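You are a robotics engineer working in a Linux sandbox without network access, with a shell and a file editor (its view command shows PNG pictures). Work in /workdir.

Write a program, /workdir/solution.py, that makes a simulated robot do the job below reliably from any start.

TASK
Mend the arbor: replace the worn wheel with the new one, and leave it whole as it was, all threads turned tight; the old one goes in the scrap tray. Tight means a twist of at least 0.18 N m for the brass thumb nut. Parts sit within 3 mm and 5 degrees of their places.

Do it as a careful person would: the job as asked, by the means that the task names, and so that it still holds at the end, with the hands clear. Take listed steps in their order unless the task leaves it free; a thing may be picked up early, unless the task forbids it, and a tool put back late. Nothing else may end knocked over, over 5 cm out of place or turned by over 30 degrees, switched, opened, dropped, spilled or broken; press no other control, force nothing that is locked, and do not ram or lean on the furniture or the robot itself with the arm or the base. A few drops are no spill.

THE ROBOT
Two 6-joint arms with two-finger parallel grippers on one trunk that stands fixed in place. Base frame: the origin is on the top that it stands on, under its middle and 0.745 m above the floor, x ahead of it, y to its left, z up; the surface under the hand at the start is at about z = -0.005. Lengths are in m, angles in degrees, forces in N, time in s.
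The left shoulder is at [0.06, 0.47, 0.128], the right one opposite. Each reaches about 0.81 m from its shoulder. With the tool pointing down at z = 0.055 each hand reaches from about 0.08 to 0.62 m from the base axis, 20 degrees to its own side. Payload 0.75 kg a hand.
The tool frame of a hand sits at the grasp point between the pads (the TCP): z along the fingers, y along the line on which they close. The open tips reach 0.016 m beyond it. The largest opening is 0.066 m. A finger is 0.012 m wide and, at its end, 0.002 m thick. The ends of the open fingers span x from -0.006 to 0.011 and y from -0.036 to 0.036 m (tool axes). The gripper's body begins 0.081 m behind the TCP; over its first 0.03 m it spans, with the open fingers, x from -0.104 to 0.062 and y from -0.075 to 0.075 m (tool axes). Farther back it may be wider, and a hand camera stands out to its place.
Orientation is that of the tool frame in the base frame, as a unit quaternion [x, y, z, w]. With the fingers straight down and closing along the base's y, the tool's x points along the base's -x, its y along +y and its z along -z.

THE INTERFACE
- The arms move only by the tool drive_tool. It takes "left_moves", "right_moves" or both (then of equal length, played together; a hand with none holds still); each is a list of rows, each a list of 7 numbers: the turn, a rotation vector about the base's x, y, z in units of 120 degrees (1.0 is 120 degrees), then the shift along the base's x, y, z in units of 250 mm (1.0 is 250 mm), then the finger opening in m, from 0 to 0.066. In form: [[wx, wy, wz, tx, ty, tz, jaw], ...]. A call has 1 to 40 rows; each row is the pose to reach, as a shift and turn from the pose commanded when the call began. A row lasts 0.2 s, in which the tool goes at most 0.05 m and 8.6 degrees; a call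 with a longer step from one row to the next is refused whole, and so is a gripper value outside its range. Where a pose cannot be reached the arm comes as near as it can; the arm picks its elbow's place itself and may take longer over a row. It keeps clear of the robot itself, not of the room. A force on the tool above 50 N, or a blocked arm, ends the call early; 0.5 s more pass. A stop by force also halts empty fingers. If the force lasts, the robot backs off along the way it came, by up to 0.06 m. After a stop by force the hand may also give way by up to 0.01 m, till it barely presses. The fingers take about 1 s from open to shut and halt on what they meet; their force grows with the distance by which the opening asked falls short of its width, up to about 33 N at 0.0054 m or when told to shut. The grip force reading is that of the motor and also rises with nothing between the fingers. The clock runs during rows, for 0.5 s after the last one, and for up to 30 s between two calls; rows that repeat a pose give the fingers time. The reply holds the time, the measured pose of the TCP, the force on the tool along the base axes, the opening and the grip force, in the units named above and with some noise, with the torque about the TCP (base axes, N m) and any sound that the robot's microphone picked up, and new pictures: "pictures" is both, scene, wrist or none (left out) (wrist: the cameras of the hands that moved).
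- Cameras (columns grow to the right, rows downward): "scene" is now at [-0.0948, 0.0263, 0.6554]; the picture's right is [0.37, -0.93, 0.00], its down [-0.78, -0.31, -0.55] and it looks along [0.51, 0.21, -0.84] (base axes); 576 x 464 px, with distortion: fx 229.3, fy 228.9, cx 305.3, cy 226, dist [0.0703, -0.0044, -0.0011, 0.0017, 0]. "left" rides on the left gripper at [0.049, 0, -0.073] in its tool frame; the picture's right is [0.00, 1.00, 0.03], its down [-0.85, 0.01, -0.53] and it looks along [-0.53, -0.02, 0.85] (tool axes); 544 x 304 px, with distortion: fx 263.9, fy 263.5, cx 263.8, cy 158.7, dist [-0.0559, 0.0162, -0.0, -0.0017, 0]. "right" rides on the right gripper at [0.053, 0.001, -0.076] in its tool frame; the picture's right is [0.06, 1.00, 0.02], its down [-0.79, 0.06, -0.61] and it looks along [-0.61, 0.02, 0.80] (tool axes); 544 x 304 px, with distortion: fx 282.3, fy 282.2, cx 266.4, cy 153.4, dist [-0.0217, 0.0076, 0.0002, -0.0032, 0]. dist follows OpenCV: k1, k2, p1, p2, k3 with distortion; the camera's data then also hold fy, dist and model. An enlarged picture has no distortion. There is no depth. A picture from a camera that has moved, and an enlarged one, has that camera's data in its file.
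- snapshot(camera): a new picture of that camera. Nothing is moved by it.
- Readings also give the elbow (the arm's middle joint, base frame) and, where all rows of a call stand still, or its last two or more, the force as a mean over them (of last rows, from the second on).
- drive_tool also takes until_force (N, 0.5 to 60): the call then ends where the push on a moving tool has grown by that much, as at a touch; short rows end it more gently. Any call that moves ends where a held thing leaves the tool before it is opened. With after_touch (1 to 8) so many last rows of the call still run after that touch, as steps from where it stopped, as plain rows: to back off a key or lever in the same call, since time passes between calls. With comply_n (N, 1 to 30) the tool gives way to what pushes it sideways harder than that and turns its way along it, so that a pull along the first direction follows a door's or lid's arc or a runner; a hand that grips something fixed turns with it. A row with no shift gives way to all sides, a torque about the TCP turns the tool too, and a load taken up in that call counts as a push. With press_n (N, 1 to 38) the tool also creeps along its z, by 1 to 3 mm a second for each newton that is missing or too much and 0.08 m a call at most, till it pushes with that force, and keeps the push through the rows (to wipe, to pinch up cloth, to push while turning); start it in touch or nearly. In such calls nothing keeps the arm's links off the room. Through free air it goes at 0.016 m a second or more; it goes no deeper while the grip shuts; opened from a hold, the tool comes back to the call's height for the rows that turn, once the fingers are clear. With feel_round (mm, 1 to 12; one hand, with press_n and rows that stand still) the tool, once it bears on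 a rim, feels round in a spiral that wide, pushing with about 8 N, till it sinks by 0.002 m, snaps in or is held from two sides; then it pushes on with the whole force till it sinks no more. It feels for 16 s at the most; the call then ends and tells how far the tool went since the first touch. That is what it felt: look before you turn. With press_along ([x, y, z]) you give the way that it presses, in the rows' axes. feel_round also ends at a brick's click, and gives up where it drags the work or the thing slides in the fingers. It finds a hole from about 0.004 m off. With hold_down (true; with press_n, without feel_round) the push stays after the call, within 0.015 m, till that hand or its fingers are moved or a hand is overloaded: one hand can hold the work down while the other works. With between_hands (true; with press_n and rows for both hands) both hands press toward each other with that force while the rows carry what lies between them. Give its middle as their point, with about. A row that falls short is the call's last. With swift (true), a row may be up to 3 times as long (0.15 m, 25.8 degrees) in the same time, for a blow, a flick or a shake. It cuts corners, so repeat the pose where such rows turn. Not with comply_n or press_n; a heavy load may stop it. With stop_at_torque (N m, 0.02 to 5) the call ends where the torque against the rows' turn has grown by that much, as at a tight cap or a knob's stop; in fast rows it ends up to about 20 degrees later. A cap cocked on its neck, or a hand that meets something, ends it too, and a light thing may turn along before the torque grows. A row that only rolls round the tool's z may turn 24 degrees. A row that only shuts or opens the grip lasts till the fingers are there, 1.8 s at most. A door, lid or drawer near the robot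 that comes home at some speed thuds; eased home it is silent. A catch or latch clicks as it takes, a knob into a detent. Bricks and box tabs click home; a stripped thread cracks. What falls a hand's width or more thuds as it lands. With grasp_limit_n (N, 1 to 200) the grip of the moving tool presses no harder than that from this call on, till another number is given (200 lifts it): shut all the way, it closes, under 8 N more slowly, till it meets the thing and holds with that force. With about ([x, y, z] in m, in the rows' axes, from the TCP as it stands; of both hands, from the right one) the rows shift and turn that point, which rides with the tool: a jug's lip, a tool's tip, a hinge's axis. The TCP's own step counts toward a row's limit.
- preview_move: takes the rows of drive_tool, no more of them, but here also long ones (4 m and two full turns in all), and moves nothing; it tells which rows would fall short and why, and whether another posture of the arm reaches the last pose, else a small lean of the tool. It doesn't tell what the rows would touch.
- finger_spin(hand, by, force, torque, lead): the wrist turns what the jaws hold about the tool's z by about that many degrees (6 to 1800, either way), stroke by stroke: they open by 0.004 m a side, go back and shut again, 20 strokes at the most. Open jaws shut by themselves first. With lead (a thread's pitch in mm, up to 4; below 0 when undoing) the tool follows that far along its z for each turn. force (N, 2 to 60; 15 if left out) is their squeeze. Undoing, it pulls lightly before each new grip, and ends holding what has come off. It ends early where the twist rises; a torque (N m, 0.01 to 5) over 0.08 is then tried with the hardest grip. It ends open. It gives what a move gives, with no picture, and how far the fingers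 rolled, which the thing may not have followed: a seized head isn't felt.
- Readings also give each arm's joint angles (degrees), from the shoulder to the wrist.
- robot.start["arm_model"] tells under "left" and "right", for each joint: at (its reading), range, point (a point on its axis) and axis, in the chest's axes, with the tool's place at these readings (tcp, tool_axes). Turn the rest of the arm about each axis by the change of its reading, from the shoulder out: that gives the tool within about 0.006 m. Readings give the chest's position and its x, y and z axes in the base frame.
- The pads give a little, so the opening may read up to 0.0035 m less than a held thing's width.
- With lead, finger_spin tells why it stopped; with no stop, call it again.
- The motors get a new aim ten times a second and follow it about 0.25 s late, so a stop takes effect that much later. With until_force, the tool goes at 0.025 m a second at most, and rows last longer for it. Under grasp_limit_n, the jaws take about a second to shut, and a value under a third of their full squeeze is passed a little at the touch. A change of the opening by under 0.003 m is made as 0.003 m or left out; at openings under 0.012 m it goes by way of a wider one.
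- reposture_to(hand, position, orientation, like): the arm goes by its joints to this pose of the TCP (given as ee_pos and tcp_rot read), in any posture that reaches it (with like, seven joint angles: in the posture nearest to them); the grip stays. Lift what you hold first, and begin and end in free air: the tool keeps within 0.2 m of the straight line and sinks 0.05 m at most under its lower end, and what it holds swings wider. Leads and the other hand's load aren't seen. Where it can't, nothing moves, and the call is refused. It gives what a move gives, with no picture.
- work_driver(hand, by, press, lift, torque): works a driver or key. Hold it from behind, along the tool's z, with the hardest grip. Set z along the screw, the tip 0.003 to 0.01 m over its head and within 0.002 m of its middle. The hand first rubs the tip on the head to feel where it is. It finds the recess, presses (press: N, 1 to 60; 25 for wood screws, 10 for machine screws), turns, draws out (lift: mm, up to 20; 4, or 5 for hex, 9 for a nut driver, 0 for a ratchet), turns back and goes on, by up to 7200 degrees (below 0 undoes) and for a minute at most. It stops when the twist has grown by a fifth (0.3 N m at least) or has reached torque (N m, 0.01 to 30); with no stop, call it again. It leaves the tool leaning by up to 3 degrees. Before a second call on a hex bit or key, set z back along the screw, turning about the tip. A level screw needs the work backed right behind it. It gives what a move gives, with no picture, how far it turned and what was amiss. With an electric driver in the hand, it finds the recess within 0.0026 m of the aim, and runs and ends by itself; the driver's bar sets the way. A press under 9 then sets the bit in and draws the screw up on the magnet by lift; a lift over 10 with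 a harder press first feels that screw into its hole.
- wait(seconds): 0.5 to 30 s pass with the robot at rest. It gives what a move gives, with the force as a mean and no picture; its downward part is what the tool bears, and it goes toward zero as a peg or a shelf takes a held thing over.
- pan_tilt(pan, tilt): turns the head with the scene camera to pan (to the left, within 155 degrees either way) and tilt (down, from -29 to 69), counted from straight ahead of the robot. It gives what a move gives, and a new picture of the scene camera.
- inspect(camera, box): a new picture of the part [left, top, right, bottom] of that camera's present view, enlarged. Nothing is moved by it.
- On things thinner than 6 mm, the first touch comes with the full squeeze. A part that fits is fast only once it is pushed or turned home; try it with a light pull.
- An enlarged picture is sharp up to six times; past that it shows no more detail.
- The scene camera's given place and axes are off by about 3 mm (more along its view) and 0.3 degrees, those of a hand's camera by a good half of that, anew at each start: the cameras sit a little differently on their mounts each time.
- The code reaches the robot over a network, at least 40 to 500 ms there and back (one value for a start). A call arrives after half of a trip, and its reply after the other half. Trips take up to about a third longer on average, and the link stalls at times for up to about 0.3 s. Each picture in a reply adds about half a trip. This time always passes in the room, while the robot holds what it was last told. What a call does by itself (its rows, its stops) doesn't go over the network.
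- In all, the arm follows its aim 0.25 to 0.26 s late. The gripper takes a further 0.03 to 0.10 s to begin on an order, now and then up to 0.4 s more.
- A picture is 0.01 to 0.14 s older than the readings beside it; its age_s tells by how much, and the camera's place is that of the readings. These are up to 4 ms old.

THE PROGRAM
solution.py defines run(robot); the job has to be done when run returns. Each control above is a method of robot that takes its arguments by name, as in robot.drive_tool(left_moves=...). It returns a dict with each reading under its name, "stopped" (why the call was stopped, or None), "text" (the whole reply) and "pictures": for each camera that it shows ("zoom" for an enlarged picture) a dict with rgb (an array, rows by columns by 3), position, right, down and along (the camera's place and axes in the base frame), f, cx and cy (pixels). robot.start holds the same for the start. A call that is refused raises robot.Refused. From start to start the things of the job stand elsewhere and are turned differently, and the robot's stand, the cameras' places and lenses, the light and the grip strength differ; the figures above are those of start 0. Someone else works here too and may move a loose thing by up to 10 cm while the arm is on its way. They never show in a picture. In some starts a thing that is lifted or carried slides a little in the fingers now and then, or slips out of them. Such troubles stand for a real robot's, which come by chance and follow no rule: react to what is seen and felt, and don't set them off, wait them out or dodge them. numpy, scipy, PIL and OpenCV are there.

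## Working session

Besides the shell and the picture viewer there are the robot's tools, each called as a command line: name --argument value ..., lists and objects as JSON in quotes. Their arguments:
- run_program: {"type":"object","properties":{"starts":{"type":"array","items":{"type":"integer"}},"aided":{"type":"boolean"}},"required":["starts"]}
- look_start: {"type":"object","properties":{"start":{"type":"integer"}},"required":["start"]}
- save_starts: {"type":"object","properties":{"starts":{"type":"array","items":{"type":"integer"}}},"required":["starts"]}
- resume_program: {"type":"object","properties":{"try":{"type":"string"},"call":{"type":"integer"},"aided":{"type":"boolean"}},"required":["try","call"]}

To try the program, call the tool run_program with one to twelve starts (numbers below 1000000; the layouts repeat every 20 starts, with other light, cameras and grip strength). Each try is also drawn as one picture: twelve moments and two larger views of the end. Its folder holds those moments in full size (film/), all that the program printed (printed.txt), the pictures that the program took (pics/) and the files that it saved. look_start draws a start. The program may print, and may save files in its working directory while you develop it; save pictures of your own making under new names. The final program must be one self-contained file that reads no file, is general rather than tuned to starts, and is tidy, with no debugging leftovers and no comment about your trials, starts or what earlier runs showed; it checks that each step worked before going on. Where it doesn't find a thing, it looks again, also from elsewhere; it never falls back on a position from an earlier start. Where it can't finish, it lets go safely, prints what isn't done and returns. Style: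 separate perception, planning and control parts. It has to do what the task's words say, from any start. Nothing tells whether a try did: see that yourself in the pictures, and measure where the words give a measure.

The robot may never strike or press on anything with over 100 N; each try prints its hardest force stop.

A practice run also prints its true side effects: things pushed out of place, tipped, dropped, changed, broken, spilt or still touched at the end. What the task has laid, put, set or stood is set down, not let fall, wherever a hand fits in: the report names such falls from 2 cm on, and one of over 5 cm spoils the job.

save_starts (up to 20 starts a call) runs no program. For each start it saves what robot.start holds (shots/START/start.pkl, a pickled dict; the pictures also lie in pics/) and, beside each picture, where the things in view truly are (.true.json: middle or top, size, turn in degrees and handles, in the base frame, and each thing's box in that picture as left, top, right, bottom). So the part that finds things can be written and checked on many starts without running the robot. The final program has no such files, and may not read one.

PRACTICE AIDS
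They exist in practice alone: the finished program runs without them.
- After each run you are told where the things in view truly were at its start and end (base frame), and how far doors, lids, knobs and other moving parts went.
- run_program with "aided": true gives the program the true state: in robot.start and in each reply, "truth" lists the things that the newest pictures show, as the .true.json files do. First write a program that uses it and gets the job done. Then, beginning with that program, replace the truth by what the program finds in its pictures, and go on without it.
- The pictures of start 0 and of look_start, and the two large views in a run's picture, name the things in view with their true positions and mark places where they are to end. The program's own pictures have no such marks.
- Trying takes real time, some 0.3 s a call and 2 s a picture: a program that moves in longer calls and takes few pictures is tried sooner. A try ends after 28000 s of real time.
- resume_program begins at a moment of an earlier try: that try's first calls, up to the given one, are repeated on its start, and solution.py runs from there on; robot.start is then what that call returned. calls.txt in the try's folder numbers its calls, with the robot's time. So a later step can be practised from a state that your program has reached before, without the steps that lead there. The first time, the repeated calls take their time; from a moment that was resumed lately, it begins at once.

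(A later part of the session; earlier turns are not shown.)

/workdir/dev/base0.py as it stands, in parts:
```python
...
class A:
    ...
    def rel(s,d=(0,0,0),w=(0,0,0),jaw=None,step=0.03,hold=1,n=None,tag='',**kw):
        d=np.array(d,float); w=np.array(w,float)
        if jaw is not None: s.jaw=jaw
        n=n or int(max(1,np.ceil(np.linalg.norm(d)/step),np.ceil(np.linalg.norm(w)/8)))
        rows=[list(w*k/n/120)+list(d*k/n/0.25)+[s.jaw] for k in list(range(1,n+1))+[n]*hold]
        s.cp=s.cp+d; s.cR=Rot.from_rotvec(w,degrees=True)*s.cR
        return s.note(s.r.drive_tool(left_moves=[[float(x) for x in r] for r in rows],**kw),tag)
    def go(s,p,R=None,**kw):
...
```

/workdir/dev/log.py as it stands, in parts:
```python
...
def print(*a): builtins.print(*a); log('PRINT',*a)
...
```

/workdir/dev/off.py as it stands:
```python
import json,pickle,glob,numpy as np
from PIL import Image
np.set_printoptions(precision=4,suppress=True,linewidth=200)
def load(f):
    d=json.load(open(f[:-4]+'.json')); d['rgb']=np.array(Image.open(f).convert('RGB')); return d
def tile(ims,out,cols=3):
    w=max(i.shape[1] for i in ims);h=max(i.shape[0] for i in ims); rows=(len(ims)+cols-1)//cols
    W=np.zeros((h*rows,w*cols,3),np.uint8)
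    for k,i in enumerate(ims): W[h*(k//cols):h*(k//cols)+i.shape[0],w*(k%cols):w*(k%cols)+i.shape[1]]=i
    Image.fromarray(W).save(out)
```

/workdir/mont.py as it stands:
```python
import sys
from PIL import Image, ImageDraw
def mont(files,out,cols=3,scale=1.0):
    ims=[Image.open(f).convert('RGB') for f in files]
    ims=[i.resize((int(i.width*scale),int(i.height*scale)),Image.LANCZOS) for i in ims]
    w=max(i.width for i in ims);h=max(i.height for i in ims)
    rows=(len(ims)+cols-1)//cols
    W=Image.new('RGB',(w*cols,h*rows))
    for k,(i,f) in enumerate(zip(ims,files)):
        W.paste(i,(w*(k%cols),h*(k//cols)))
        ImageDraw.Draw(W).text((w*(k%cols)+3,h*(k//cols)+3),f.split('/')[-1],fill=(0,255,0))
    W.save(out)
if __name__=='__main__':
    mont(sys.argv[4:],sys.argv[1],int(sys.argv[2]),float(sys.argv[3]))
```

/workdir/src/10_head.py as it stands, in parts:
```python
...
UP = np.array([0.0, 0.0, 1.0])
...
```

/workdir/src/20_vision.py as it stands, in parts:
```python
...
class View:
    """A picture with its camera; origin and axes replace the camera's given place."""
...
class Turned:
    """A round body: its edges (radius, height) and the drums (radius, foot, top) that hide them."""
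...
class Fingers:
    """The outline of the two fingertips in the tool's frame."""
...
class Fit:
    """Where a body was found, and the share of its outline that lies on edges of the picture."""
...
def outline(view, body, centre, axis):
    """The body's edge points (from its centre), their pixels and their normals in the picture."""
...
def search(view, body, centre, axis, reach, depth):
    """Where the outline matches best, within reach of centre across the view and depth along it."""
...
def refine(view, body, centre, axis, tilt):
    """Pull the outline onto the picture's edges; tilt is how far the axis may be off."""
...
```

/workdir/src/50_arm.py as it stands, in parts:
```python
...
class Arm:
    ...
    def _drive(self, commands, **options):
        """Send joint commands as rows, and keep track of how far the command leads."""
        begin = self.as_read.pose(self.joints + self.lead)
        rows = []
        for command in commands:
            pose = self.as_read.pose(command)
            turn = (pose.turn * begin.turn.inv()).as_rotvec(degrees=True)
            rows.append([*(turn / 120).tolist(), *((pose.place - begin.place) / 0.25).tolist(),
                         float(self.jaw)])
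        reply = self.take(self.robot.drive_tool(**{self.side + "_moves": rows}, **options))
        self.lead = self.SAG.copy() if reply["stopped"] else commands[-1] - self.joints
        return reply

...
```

```bash
cd /workdir && sed -n '24,400p' runs/012_start1/log.txt | grep -v ' fit ' | sed 's/drive_tool//; s/left_moves//' | cut -c1-230 | head -130
```

```text
[12]    SEE gap [-0.2  0.4 28.5] local [-28.5  -1.2  45.1] [([0.244, 0.149, 0.109], 0, -90.0)] [([0.244, 0.149, 0.06], 0, -86.0)] [([0.244, 0.149, 0.08], 0, -86.0)]
[13]    {'': 2} t 18.0 [238.4 153.3 150.7] F [-2.4, 4.1, -1.0] M [0.06, 0.0, -0.02] w 0.0459 0.0 J6 -2.2 
[13]      goal [244.6 150.6 144.2] err [-1.5  0.6 -0.6] [-0.1 -0.  -0.1]
[14]    {'': 1} t 18.9 [238.7 153.  150.6] F [-0.8, 1.9, -0.8] M [-0.03, -0.04, -0.07] w 0.0459 0.0 J6 -2.2 
[15]    {'': 8} t 21.1 [238.4 151.2 150.6] F [0.1, 0.5, 0.0] M [0.02, -0.02, -0.08] w 0.0459 0.1 J6 141.5 
[16]    {'': 1} t 21.9 [238.7 151.  150.6] F [1.4, -2.4, -0.2] M [0.04, 0.0, -0.09] w 0.0459 0.0 J6 159.4 
[17]    {'': 5} t 23.6 [240.4 150.9 127.3] F [-0.2, 0.2, 2.2] M [0.05, 0.07, 0.05] w 0.0459 0.0 J6 159.2 
[17]      goal [244.3 150.2 119.2] err [ 0.1 -1.1  1.2] [-0.3  0.   0. ]
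[18]    {'': 1} t 24.4 [241.5 151.8 126.1] F [0.4, -0.9, 1.2] M [-0.05, -0.04, -0.02] w 0.0459 0.0 J6 159.5 
[18]      goal [244.3 150.2 119.2] err [ 1.2 -0.2  0.1] [-0.1 -0.3  0.2]
[19]    {'': 1} t 25.2 [241.  152.5 125.6] F [0.6, -0.5, 2.6] M [-0.01, -0.04, 0.0] w 0.0459 0.1 J6 159.5 
[19]      goal [244.3 150.2 119.2] err [ 0.7  0.5 -0.4] [ 0.1 -0.2  0.2]
[20]    {'': 1} t 26.1 [239.5 152.1 125.6] F [-0.1, -0.6, 1.1] M [0.0, -0.05, 0.06] w 0.0459 0.0 J6 159.4 
[20]      goal [244.3 150.2 119.2] err [-0.8  0.2 -0.6] [0.  0.2 0.2]
[21]    {'': 1} t 26.9 [240.1 153.  124.1] F [-3.7, 3.9, -1.5] M [-0.07, 0.03, 0.07] w 0.0459 0.0 J6 159.2 
[21]      goal [244.3 150.2 119.2] err [-0.2  1.1 -2. ] [ 0.4  0.2 -0. ]
[22]    {'': 1} t 27.7 [240.1 152.  125.3] F [0.3, 0.2, -2.7] M [0.02, -0.03, 0.02] w 0.0459 0.1 J6 159.2 
[22]      goal [244.3 150.2 119.2] err [-0.2  0.  -0.8] [ 0.1  0.1 -0. ]
[23]    {'': 2, 'grasp_limit_n': 12} t 29.9 [239.6 150.9 126.9] F [-0.2, 1.9, 0.6] M [-0.09, -0.03, -0.02] w 0.03 9.6 J6 159.3 
[24]    {'': 1} t 30.8 [239.3 151.  126.9] F [-0.5, 1.5, -0.5] M [-0.08, -0.13, 0.02] w 0.03 9.1 J6 159.3 
[25]    {'': 21, 'stop_at_torque': 0.12} t 37.6 [239.3 151.2 126.8] F [-0.2, 1.2, -0.3] M [0.09, 0.18, 0.09] w 0.03 9.7 J6 -7.5 
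[26]    {'': 19, 'stop_at_torque': 0.12} t 42.0 [239.7 150.8 126.4] F [0.7, 0.3, -1.6] M [0.24, -0.01, 0.07] w 0.03 10.6 J6 -159.7 
[27]    SEE gap [-0.3 -0.3 26.2] local [-0.5  0.   5.4] [([0.243, 0.149, 0.108], 1, -49.0)] [([0.244, 0.149, 0.06], 1, -87.0)] [([0.243, 0.149, 0.081], 1, -87.0)]
[28]    {'': 2} t 43.6 [239.6 150.2 126.4] F [-0.7, 0.4, -0.8] M [0.06, -0.01, 0.03] w 0.0459 0.1 J6 -159.8 
[29]    {'': 1} t 44.4 [239.2 149.9 126.5] F [-0.4, 0.4, 0.0] M [0.12, 0.04, 0.05] w 0.0459 0.1 J6 -160.0 
[30]    {'': 8} t 46.6 [240.3 150.4 126.4] F [0.5, 0.4, -0.7] M [0.03, -0.03, -0.1] w 0.0459 0.2 J6 -10.1 
[31]    {'': 8} t 48.9 [238.2 149.8 126.4] F [-0.6, 1.1, -1.7] M [-0.06, 0.0, -0.05] w 0.0459 0.1 J6 140.1 
[32]    {'': 1} t 49.7 [239.  149.  126.3] F [0.4, -0.7, -0.3] M [0.04, 0.02, -0.07] w 0.0459 0.0 J6 159.2 
[33]    {'': 1} t 50.5 [239.8 151.5 125.3] F [-1.1, 0.4, 1.4] M [-0.04, 0.0, 0.11] w 0.0459 0.0 J6 158.7 
[33]      goal [244.3 150.2 118.1] err [-0.5 -0.4  0.1] [-0.   0.3 -0.1]
[34]    {'': 2, 'grasp_limit_n': 12} t 52.7 [240.1 151.9 124.7] F [1.1, -1.2, 2.6] M [0.02, -0.03, 0.01] w 0.0303 9.8 J6 158.7 
[35]    {'': 1} t 53.6 [240.1 152.  124.8] F [-0.5, -1.4, -0.6] M [-0.04, 0.05, 0.06] w 0.0303 9.6 J6 158.6 
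[36]    {'': 21, 'stop_at_torque': 0.12} t 58.4 [240.  151.7 124.1] F [-0.1, -1.6, 2.7] M [0.12, 0.09, 0.04] w 0.0303 10.2 J6 -8.5 
[37]    {'': 19, 'stop_at_torque': 0.12} t 62.9 [239.5 151.9 123.8] F [-0.3, 0.1, 0.2] M [0.14, 0.18, 0.05] w 0.0303 9.6 J6 -159.7 
[38]    SEE gap [-0.1 -0.1 24.6] local [0.3 0.1 4.2] [([0.244, 0.149, 0.106], 0, -7.0)] [([0.244, 0.149, 0.06], 0, -88.0)] [([0.244, 0.149, 0.08], 0, -88.0)]
[39]    {'': 2} t 64.4 [239.2 152.2 123.8] F [-1.8, 1.8, -1.3] M [0.0, -0.09, 0.04] w 0.0455 0.1 J6 -160.2 
[40]    {'': 1} t 65.3 [239.  152.4 123.8] F [-0.1, 0.9, -1.7] M [-0.07, -0.01, 0.02] w 0.0455 0.0 J6 -160.3 
[41]    {'': 8} t 67.5 [240.3 150.4 123.2] F [1.9, -2.1, 0.1] M [0.01, 0.04, -0.04] w 0.0455 0.0 J6 -10.7 
[42]    {'': 8} t 69.7 [240.1 152.1 123.1] F [0.7, -2.0, -1.1] M [-0.02, -0.03, -0.07] w 0.0455 0.0 J6 140.6 
[43]    {'': 1} t 70.6 [239.8 152.3 123.1] F [1.0, 0.7, -0.7] M [-0.02, -0.07, -0.06] w 0.0455 0.1 J6 159.3 
[44]    {'': 1} t 71.4 [239.1 152.  122.1] F [-2.3, 3.4, -0.9] M [-0.02, -0.08, -0.03] w 0.0455 0.1 J6 159.2 
[44]      goal [244.3 150.2 116.7] err [-1.3  0.1 -1.5] [ 0.1  0.2 -0. ]
[45]    {'': 1} t 72.2 [240.8 152.  123.2] F [-1.3, 0.3, -2.8] M [0.01, 0.07, 0.01] w 0.0455 0.0 J6 159.2 
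[45]      goal [244.3 150.2 116.7] err [ 0.5  0.  -0.3] [ 0.1 -0.2 -0.1]
[46]    {'': 2, 'grasp_limit_n': 12} t 74.5 [240.7 152.  125.4] F [-0.7, 0.6, -0.2] M [-0.03, -0.05, 0.04] w 0.0296 10.4 J6 159.2 
[47]    {'': 1} t 75.3 [240.7 152.  125.4] F [0.0, -1.0, -0.7] M [-0.01, 0.0, 0.06] w 0.0296 10.0 J6 159.2 
[48]    {'': 21, 'stop_at_torque': 0.12} t 78.6 [239.  150.9 125.2] F [-1.0, 1.6, 0.2] M [-0.08, -0.12, -0.05] w 0.0296 10.0 J6 74.5 STOP stopped in row 12 (left hand): the torque grew by the amount asked; the commanded pose is no
[49]    SEE gap [ 0.5 -0.1 23.6] local [-1.5  0.   6.5] [([0.244, 0.149, 0.106], 1, -87.0)] [([0.244, 0.149, 0.06], 1, -87.0)] [([0.244, 0.149, 0.08], 1, -87.0)]
[50]   wait {'seconds': 1} t 80.5 [239.1 150.9 125.2] F [-0.9, 0.9, -0.6] M [-0.16, 0.03, -0.04] w 0.0296 10.1 J6 74.9 
[51]    {'': 2, 'grasp_limit_n': 12} t 81.5 [239.1 150.9 125.2] F [-0.8, 1.2, -0.4] M [-0.1, 0.0, -0.06] w 0.0296 9.6 J6 75.0 
[52]    {'': 3} t 82.8 [239.  150.9 125.2] F [-1.8, 0.6, 0.0] M [0.02, 0.03, 0.42] w 0.0296 9.6 J6 73.1 
[53]    {'': 3} t 84.0 [238.3 150.6 125.4] F [-1.7, 0.1, 0.4] M [-0.02, 0.0, 0.41] w 0.0296 10.1 J6 70.1 
[54]    {'': 3} t 85.2 [237.6 150.7 125.1] F [-2.0, 0.3, 0.6] M [-0.06, -0.01, 0.4] w 0.03 11.3 J6 67.4 
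[55]    {'': 3} t 86.5 [236.8 150.9 125.3] F [-1.8, 1.6, 0.1] M [-0.14, 0.03, 0.28] w 0.0296 10.2 J6 63.9 
[56]    SEE gap [ 0.7 -0.1 23.4] local [-4.   0.2  6.6] [([0.244, 0.149, 0.106], 1, -88.0)] [([0.244, 0.149, 0.06], 1, -88.0)] [([0.244, 0.149, 0.08], 1, -88.0)]
[57]    {'': 3} t 88.5 [235.8 151.2 125.2] F [-3.6, 1.9, 0.1] M [-0.04, -0.04, 0.22] w 0.0292 9.2 J6 60.5 
[58]    {'': 3} t 90.3 [235.  151.2 125.4] F [-2.6, 2.6, 2.9] M [-0.15, 0.01, 0.18] w 0.0289 10.0 J6 57.6 
[59]    {'': 3} t 92.0 [234.6 151.4 125.4] F [-3.8, 2.3, 4.4] M [-0.02, 0.05, 0.35] w 0.0289 10.1 J6 55.1 
[60]    {'': 3} t 93.8 [233.7 152.1 125.4] F [-4.6, 2.3, 2.5] M [-0.04, -0.02, 0.44] w 0.0289 9.8 J6 52.1 
[61]    SEE gap [ 1.4 -0.4 20.9] local [-7.4  0.   6.7] [([0.245, 0.149, 0.106], 1, -88.0)] [([0.244, 0.149, 0.06], 1, -88.0)] [([0.244, 0.149, 0.08], 1, -88.0)]
[62]    {'': 2, 'grasp_limit_n': 20} t 95.1 [233.7 152.1 125.4] F [-3.9, 3.4, 3.5] M [-0.07, 0.02, 0.37] w 0.0285 18.9 J6 52.0 
[63]    {'': 3} t 96.3 [233.2 152.2 125.5] F [-5.7, 4.0, 5.1] M [-0.02, -0.02, 0.35] w 0.0285 19.2 J6 48.9 
[64]    {'': 3} t 98.0 [232.4 152.8 125.5] F [-7.2, 5.8, 1.8] M [-0.14, -0.09, 0.35] w 0.0278 19.8 J6 45.9 
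[65]    {'': 3} t 99.8 [232.  153.4 125.4] F [-6.8, 6.5, 6.2] M [0.01, -0.07, 0.43] w 0.027 19.6 J6 43.1 
[66]    {'': 3} t 101.0 [231.4 154.  125.5] F [-8.1, 8.0, 5.6] M [-0.08, 0.12, 0.44] w 0.0266 17.9 J6 40.4 
[67]    SEE gap [ 1.4 -0.6 20.6] local [-10.4  -0.2   6.5] [([0.245, 0.148, 0.106], 1, -88.0)] [([0.244, 0.149, 0.06], 1, -88.0)] [([0.244, 0.149, 0.08], 1, -88.0)]
[68]    {'': 3} t 103.0 [230.9 154.5 125.6] F [-7.3, 7.2, 7.8] M [0.19, 0.28, 0.43] w 0.0259 19.0 J6 37.2 
[69]    {'': 3} t 104.7 [230.2 154.9 125.6] F [-7.8, 7.7, 7.4] M [0.18, 0.07, 0.52] w 0.0252 19.6 J6 34.2 
[70]    {'': 3} t 106.5 [229.7 155.8 125.6] F [-8.9, 10.8, 8.9] M [-0.04, -0.03, 0.36] w 0.0241 19.0 J6 31.0 
[71]    {'': 3} t 108.2 [229.6 156.7 125.8] F [-10.1, 14.4, 5.8] M [-0.12, -0.03, 0.39] w 0.0226 18.6 J6 28.0 
[72]    SEE gap [ 1.3 -1.2 21.5] local [-13.7  -0.3   6.7] [([0.245, 0.148, 0.106], 2, -86.0)] [([0.244, 0.149, 0.06], 2, -86.0)] [([0.245, 0.148, 0.08], 2, -87.0)]
[73]    {'': 2} t 109.9 [236.7 153.2 125.4] F [-2.0, 3.3, 0.0] M [0.06, 0.0, 0.02] w 0.0459 0.0 J6 27.4 
[74]    {'': 1} t 110.8 [237.1 153.7 125.3] F [-0.1, 0.7, -1.0] M [-0.06, 0.0, 0.06] w 0.0459 0.0 J6 27.4 
[75]    {'': 8} t 113.0 [237.2 152.3 123.8] F [1.2, -2.7, 0.2] M [-0.01, -0.01, 0.1] w 0.0459 0.1 J6 -121.8 
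[76]    {'': 2} t 114.0 [236.9 152.  123.4] F [2.8, -4.0, 1.3] M [0.07, 0.02, 0.02] w 0.0459 0.1 J6 -159.4 
[77]    {'': 1} t 114.8 [240.1 153.6 120.8] F [-2.9, 3.4, 0.0] M [0.11, 0.0, 0.08] w 0.0459 0.1 J6 -159.8 
[77]      goal [244.3 150.2 115.7] err [-0.4  1.8 -1.8] [-0.4 -0.   0.2]
[78]    {'': 1} t 115.7 [241.7 152.2 122.2] F [-1.3, 4.5, -1.5] M [-0.09, -0.01, -0.08] w 0.0459 0.0 J6 -159.7 
[78]      goal [244.3 150.2 115.7] err [ 1.3  0.2 -0.4] [-0.1 -0.1  0.2]
[79]    {'': 1} t 116.5 [240.4 151.  122.3] F [-3.1, 4.8, -1.3] M [-0.04, -0.07, 0.0] w 0.0459 0.2 J6 -159.7 
[79]      goal [244.3 150.2 115.7] err [ 0.  -0.9 -0.4] [ 0.2  0.1 -0. ]
[80]    {'': 1} t 117.3 [240.7 151.3 122.4] F [0.6, -4.1, 0.4] M [-0.04, -0.09, 0.07] w 0.0459 0.2 J6 -159.9 
[80]      goal [244.3 150.2 115.7] err [ 0.3 -0.6 -0.3] [0.1 0.3 0. ]
[81]    {'': 2, 'grasp_limit_n': 33} t 118.6 [240.9 151.4 122.6] F [3.0, -3.7, -0.2] M [-0.01, 0.05, -0.05] w 0.0292 33.0 J6 -159.8 
[82]    {'': 1} t 119.4 [240.9 151.3 122.6] F [0.5, -0.9, 0.4] M [0.12, 0.0, 0.07] w 0.0292 32.5 J6 -159.7 
[83]    {'': 10} t 122.0 [239.7 152.  123.2] F [-2.6, 4.4, 3.0] M [-0.03, 0.06, -0.07] w 0.0292 33.2 J6 0.0 
[84]    {'': 10} t 124.7 [240.  151.4 124. ] F [-0.9, 2.2, 1.1] M [-0.02, -0.09, -0.1] w 0.0292 33.0 J6 159.3 
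[85]    SEE gap [-0.3 -0.1 26.4] local [-0.9  0.   3.7] [([0.244, 0.15, 0.107], 0, -127.0)] [([0.244, 0.15, 0.06], 0, -84.0)] [([0.244, 0.15, 0.08], 0, -85.0)]
[86]    {'': 2} t 126.2 [239.6 151.9 123.8] F [-1.6, 1.8, -1.0] M [0.05, 0.07, -0.03] w 0.0462 0.0 J6 160.2 
[87]    {'': 1} t 127.0 [239.6 151.9 123.8] F [-0.6, 0.0, -0.5] M [-0.03, 0.02, -0.05] w 0.0462 0.0 J6 160.4 
[88]    {'': 8} t 129.2 [240.1 151.6 124. ] F [2.7, -2.0, 0.1] M [0.08, 0.02, 0.05] w 0.0462 0.1 J6 10.3 
[89]    {'': 8} t 131.5 [239.7 151.5 124.1] F [-0.5, 0.3, 0.0] M [-0.04, 0.01, 0.11] w 0.0462 0.0 J6 -140.3 
[90]    {'': 1} t 132.3 [240.  151.7 124.1] F [1.0, -0.1, -1.5] M [0.01, 0.04, 0.04] w 0.0462 0.1 J6 -159.1 
[91]    {'': 2, 'grasp_limit_n': 15} t 134.3 [239.9 151.9 124.1] F [0.7, 1.8, 0.1] M [0.1, -0.03, 0.02] w 0.0303 12.6 J6 -159.8 
[92]    {'': 1} t 135.2 [239.9 151.9 124.1] F [-0.9, 1.4, -0.4] M [-0.01, -0.09, 0.03] w 0.0303 12.6 J6 -159.8 
[93]    {'': 10} t 137.8 [239.9 151.4 124.6] F [-0.4, 0.1, 2.4] M [-0.12, 0.05, -0.1] w 0.0303 12.9 J6 -7.8 
[94]    {'': 10} t 140.4 [239.8 151.7 125.1] F [-0.2, -0.5, 2.2] M [0.1, -0.06, -0.11] w 0.0303 12.7 J6 144.2 
[95]    {'': 1} t 141.2 [239.9 151.9 125.3] F [-0.4, 0.6, 0.8] M [0.08, -0.06, -0.1] w 0.0303 13.0 J6 159.6 
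[96]    SEE gap [-0.3 -0.1 27.9] local [-0.   0.1  3.8] [([0.244, 0.15, 0.108], 0, -167.0)] [([0.244, 0.15, 0.06], 0, -84.0)] [([0.244, 0.15, 0.08], 0, -85.0)]
[97]    {'': 2} t 142.8 [239.  152.8 125.3] F [-0.9, 1.7, -1.3] M [-0.01, 0.08, -0.08] w 0.0462 0.0 J6 159.9 
[98]    {'': 1} t 143.6 [239.  152.8 125.3] F [-0.2, 1.1, -1.4] M [-0.02, 0.04, -0.07] w 0.0462 0.2 J6 160.2 
[99]    {'': 8} t 145.8 [240.1 152.7 125.3] F [0.8, -0.7, -1.1] M [-0.03, 0.0, 0.09] w 0.0462 0.1 J6 10.6 
[100]    {'': 8} t 148.0 [238.9 153.1 125.4] F [0.5, -1.7, -1.3] M [0.04, 0.05, 0.05] w 0.0462 0.1 J6 -140.0 
[101]    {'': 1} t 149.0 [238.6 153.1 125.4] F [-0.7, 1.6, -0.9] M [-0.02, -0.05, 0.02] w 0.0462 0.0 J6 -159.5 
[102]    {'': 1} t 149.8 [239.4 151.8 126.7] F [3.0, -5.5, 0.4] M [-0.01, 0.08, -0.03] w 0.0462 0.0 J6 -159.7 
[102]      goal [244.3 150.2 118.6] err [-0.9 -0.2  1.2] [-0.2  0.  -0.2]
[103]    {'': 1} t 150.6 [240.4 151.8 125.5] F [-2.1, 3.2, -0.5] M [-0.08, 0.0, -0.06] w 0.0462 0.1 J6 -159.2 
[103]      goal [244.3 150.2 118.6] err [ 0.1 -0.2  0. ] [-0.1 -0.1  0.3]
[104]    {'': 2, 'grasp_limit_n': 15} t 152.7 [241.1 151.5 125.2] F [-1.3, 1.1, 0.0] M [0.14, 0.18, 0.04] w 0.0296 12.6 J6 -159.1 
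[105]    {'': 1} t 153.5 [241.1 151.5 125.2] F [-1.7, 1.4, -2.9] M [-0.05, 0.07, 0.05] w 0.0296 11.7 J6 -159.1 
[106]    {'': 10} t 156.1 [239.3 152.2 125.9] F [-1.5, 0.6, 2.1] M [0.12, 0.08, -0.09] w 0.0296 12.4 J6 -0.2 
[107]    {'': 10} t 158.8 [240.  151.2 126.7] F [-2.1, 2.5, 2.0] M [0.04, -0.03, -0.05] w 0.0296 12.6 J6 159.4 
[108]    SEE gap [-0.8  2.1 27. ] local [-3.3  0.3  5.7] [([0.244, 0.15, 0.11], 1, 151.0)] [([0.244, 0.15, 0.06], 1, -84.0)] [([0.244, 0.15, 0.08], 1, -85.0)]
[109]    {'': 4} t 160.5 [239.6 151.8 129.7] F [0.0, -1.0, -7.5] M [-0.13, -0.09, 0.01] w 0.0296 12.1 J6 160.0 
[109]      goal [244.  149.3 125.8] err [-0.3  0.6 -3. ] [0.2 0.1 0.6]
[110]    SEE gap [-0.8  2.4 27.1] local [-3.5  0.2  5.9] [([0.243, 0.151, 0.113], 1, 151.0)] [([0.244, 0.15, 0.063], 1, -86.0)] [([0.244, 0.15, 0.083], 1, -86.0)]
```

```bash
cd /workdir && grep ' fit ' runs/012_start1/log.txt | tail -24; python3 mont.py /tmp/m.png 3 1.0 runs/012_start1/fit0{08,09,12,13,24,25,26,27,29}.jpg
```

```text
[12] fit 6 at [244.6 150.6 115.2] off [0.3 0.4 2.5] tilt [0. 0.] sup 0.95
[12] fit 7 at [244.8 150.2  86.7] off [ 0.5 -0.   0. ] tilt [ 0. -0.] sup 0.95
[27] fit 8 at [243.3 149.2 114.1] off [-1.3 -1.3 -1. ] tilt [-0.  0.] sup 0.80
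[27] fit 9 at [243.6 149.5  87.9] off [-0.8 -0.7  1.2] tilt [-0.  0.] sup 0.81
[38] fit 10 at [243.6 149.9 112.7] off [ 0.3  0.7 -1.5] tilt [-0. -0.] sup 0.75
[38] fit 11 at [243.7 150.   88.1] off [-0.6 -0.2  1.4] tilt [-0.  0.] sup 0.82
[49] fit 12 at [244.4 149.5 111.7] off [ 0.8 -0.4 -0.9] tilt [ 0. -0.] sup 0.77
[49] fit 13 at [243.9 149.7  88.1] off [-0.4 -0.5  1.4] tilt [0.01 0.  ] sup 0.80
[56] fit 14 at [244.7 149.8 111.6] off [ 0.3  0.3 -0.2] tilt [ 0. -0.] sup 0.79
[56] fit 15 at [244.  149.9  88.1] off [-0.3 -0.3  1.4] tilt [0.01 0.  ] sup 0.79
[61] fit 16 at [245.1 149.6 111.6] off [ 0.7  0.1 -0.2] tilt [ 0. -0.] sup 0.79
[61] fit 17 at [243.7 150.   90.6] off [-0.7 -0.2  3.9] tilt [ 0.01 -0.  ] sup 0.74
[67] fit 18 at [245.2 149.  111.6] off [ 0.9 -0.5 -0.1] tilt [ 0. -0.] sup 0.74
[67] fit 19 at [243.8 149.7  91. ] off [-0.5 -0.5  4.3] tilt [ 0.01 -0.  ] sup 0.73
[72] fit 20 at [245.4 148.  111.5] off [ 1.  -1.5 -0.2] tilt [ 0. -0.] sup 0.67
[72] fit 21 at [244.1 149.2  90. ] off [-0.3 -0.9  3.3] tilt [ 0.01 -0.  ] sup 0.72
[85] fit 22 at [243.8 150.5 113.4] off [-0.6  1.   1.6] tilt [0. 0.] sup 0.76
[85] fit 23 at [244.1 150.6  87. ] off [-0.2  0.4  0.3] tilt [-0.    0.01] sup 0.80
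[96] fit 24 at [243.9 150.1 114.6] off [ 0.1 -0.4  1.2] tilt [ 0. -0.] sup 0.84
[96] fit 25 at [244.2 150.2  86.7] off [-0.1  0.1 -0. ] tilt [-0.    0.01] sup 0.82
[108] fit 26 at [243.2 152.5 114.1] off [-0.7  2.4 -0.5] tilt [-0.  0.] sup 0.64
[108] fit 27 at [244.  150.5  87.1] off [-0.3  0.3  0.3] tilt [-0.    0.01] sup 0.81
[110] fit 28 at [242.9 153.3 116.8] off [-1.   3.2 -2.7] tilt [-0.  0.] sup 0.66
[110] fit 29 at [243.7 150.9  89.7] off [-0.6  0.7  3. ] tilt [-0.    0.01] sup 0.83
```

View /tmp/m.png

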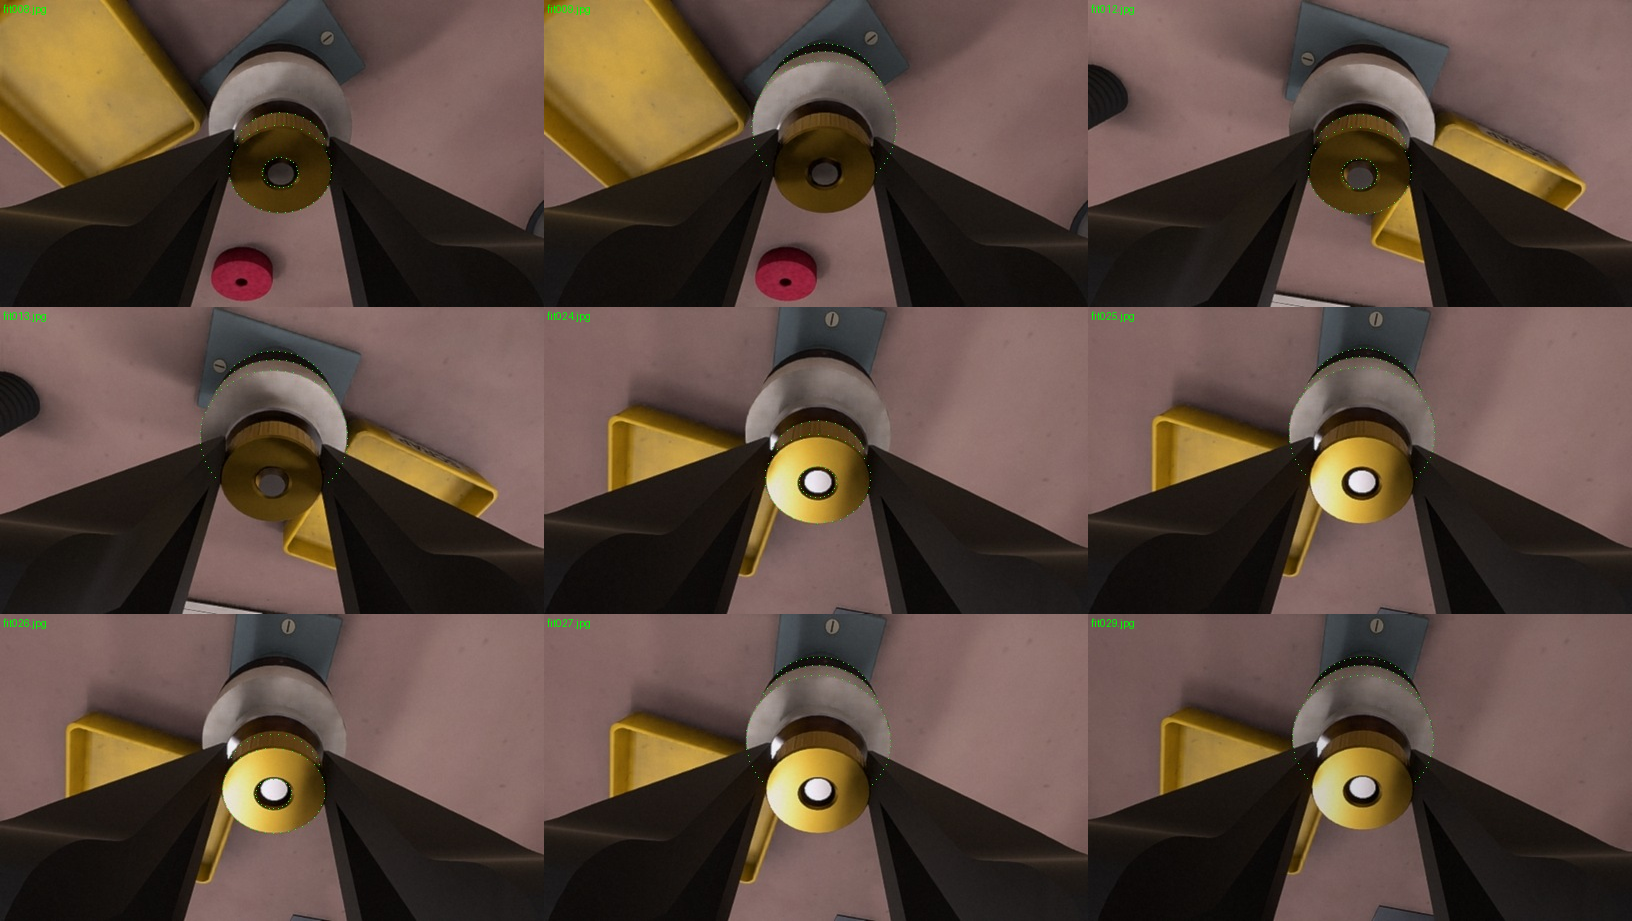

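```bash
cd /workdir && cat > dev/bench.py <<'E'
import sys,pickle,glob,time
sys.path.insert(0,'/workdir/dev')
from off import *
import os
exec(''.join(open(f).read() for f in sorted(glob.glob('/workdir/src/*.py'))))
def loadfit(f):
    d=pickle.load(open(f,'rb')); K=d['lens']
    v=View(dict(rgb=cv2.imdecode(d['png'],1),f=K[0,0],fy=K[1,1],cx=K[0,2]+.5,cy=K[1,2]+.5,dist=d['dist']),d['origin'],d['axes'])
    if d.get('clear') is not None: v.clear=cv2.imdecode(d['clear'],0)
    b=d['body']
    if 'rings' in b: body=Turned(b['rings'],b['drums'],1)
    elif 'opening' in b: body=Fingers(b['opening'])
    else: body=None
    return v,body,d
def draw(v,body,fit,col=(0,255,0),im=None,k=1):
    if im is None: im=cv2.resize(v.rgb,None,fx=k,fy=k,interpolation=cv2.INTER_CUBIC)
    for p in outline(v,body,fit.centre,fit.axis)[1]:
        p=(p+.5)*k-.5; im[int(round(p[1])),int(round(p[0]))]=col
    return im
E
cat > /tmp/t.py <<'E'
exec(open('/workdir/dev/bench.py').read())
v,body,d=loadfit('runs/012_start1/fit026.pkl')
c=search(v,body,d['centre'],UP,0.01,0.005); print(c, d['centre'], d['fit'])
ims=[draw(v,body,Fit(c,UP,0),k=4)[400:950,800:1400]]
f=refine(v,body,c,UP,0.2); ims.append(draw(v,body,f,k=4)[400:950,800:1400])
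f=refine(v,body,d['centre']+[0,0,0.0013],UP,0.2); print(f); ims.append(draw(v,body,f,k=4)[400:950,800:1400])
tile(ims,'/tmp/m.png',3)
E
python3 /tmp/t.py
```

```text
[0.2435 0.1513 0.1153] [0.2439 0.1501 0.1146] {'centre': array([0.2432, 0.1525, 0.1141]), 'axis': array([-0.,  0.,  1.]), 'support': 0.6428571428571429}
Fit(centre=array([0.2435, 0.1509, 0.1157]), axis=array([ 0., -0.,  1.]), support=0.8366013071895425)
```

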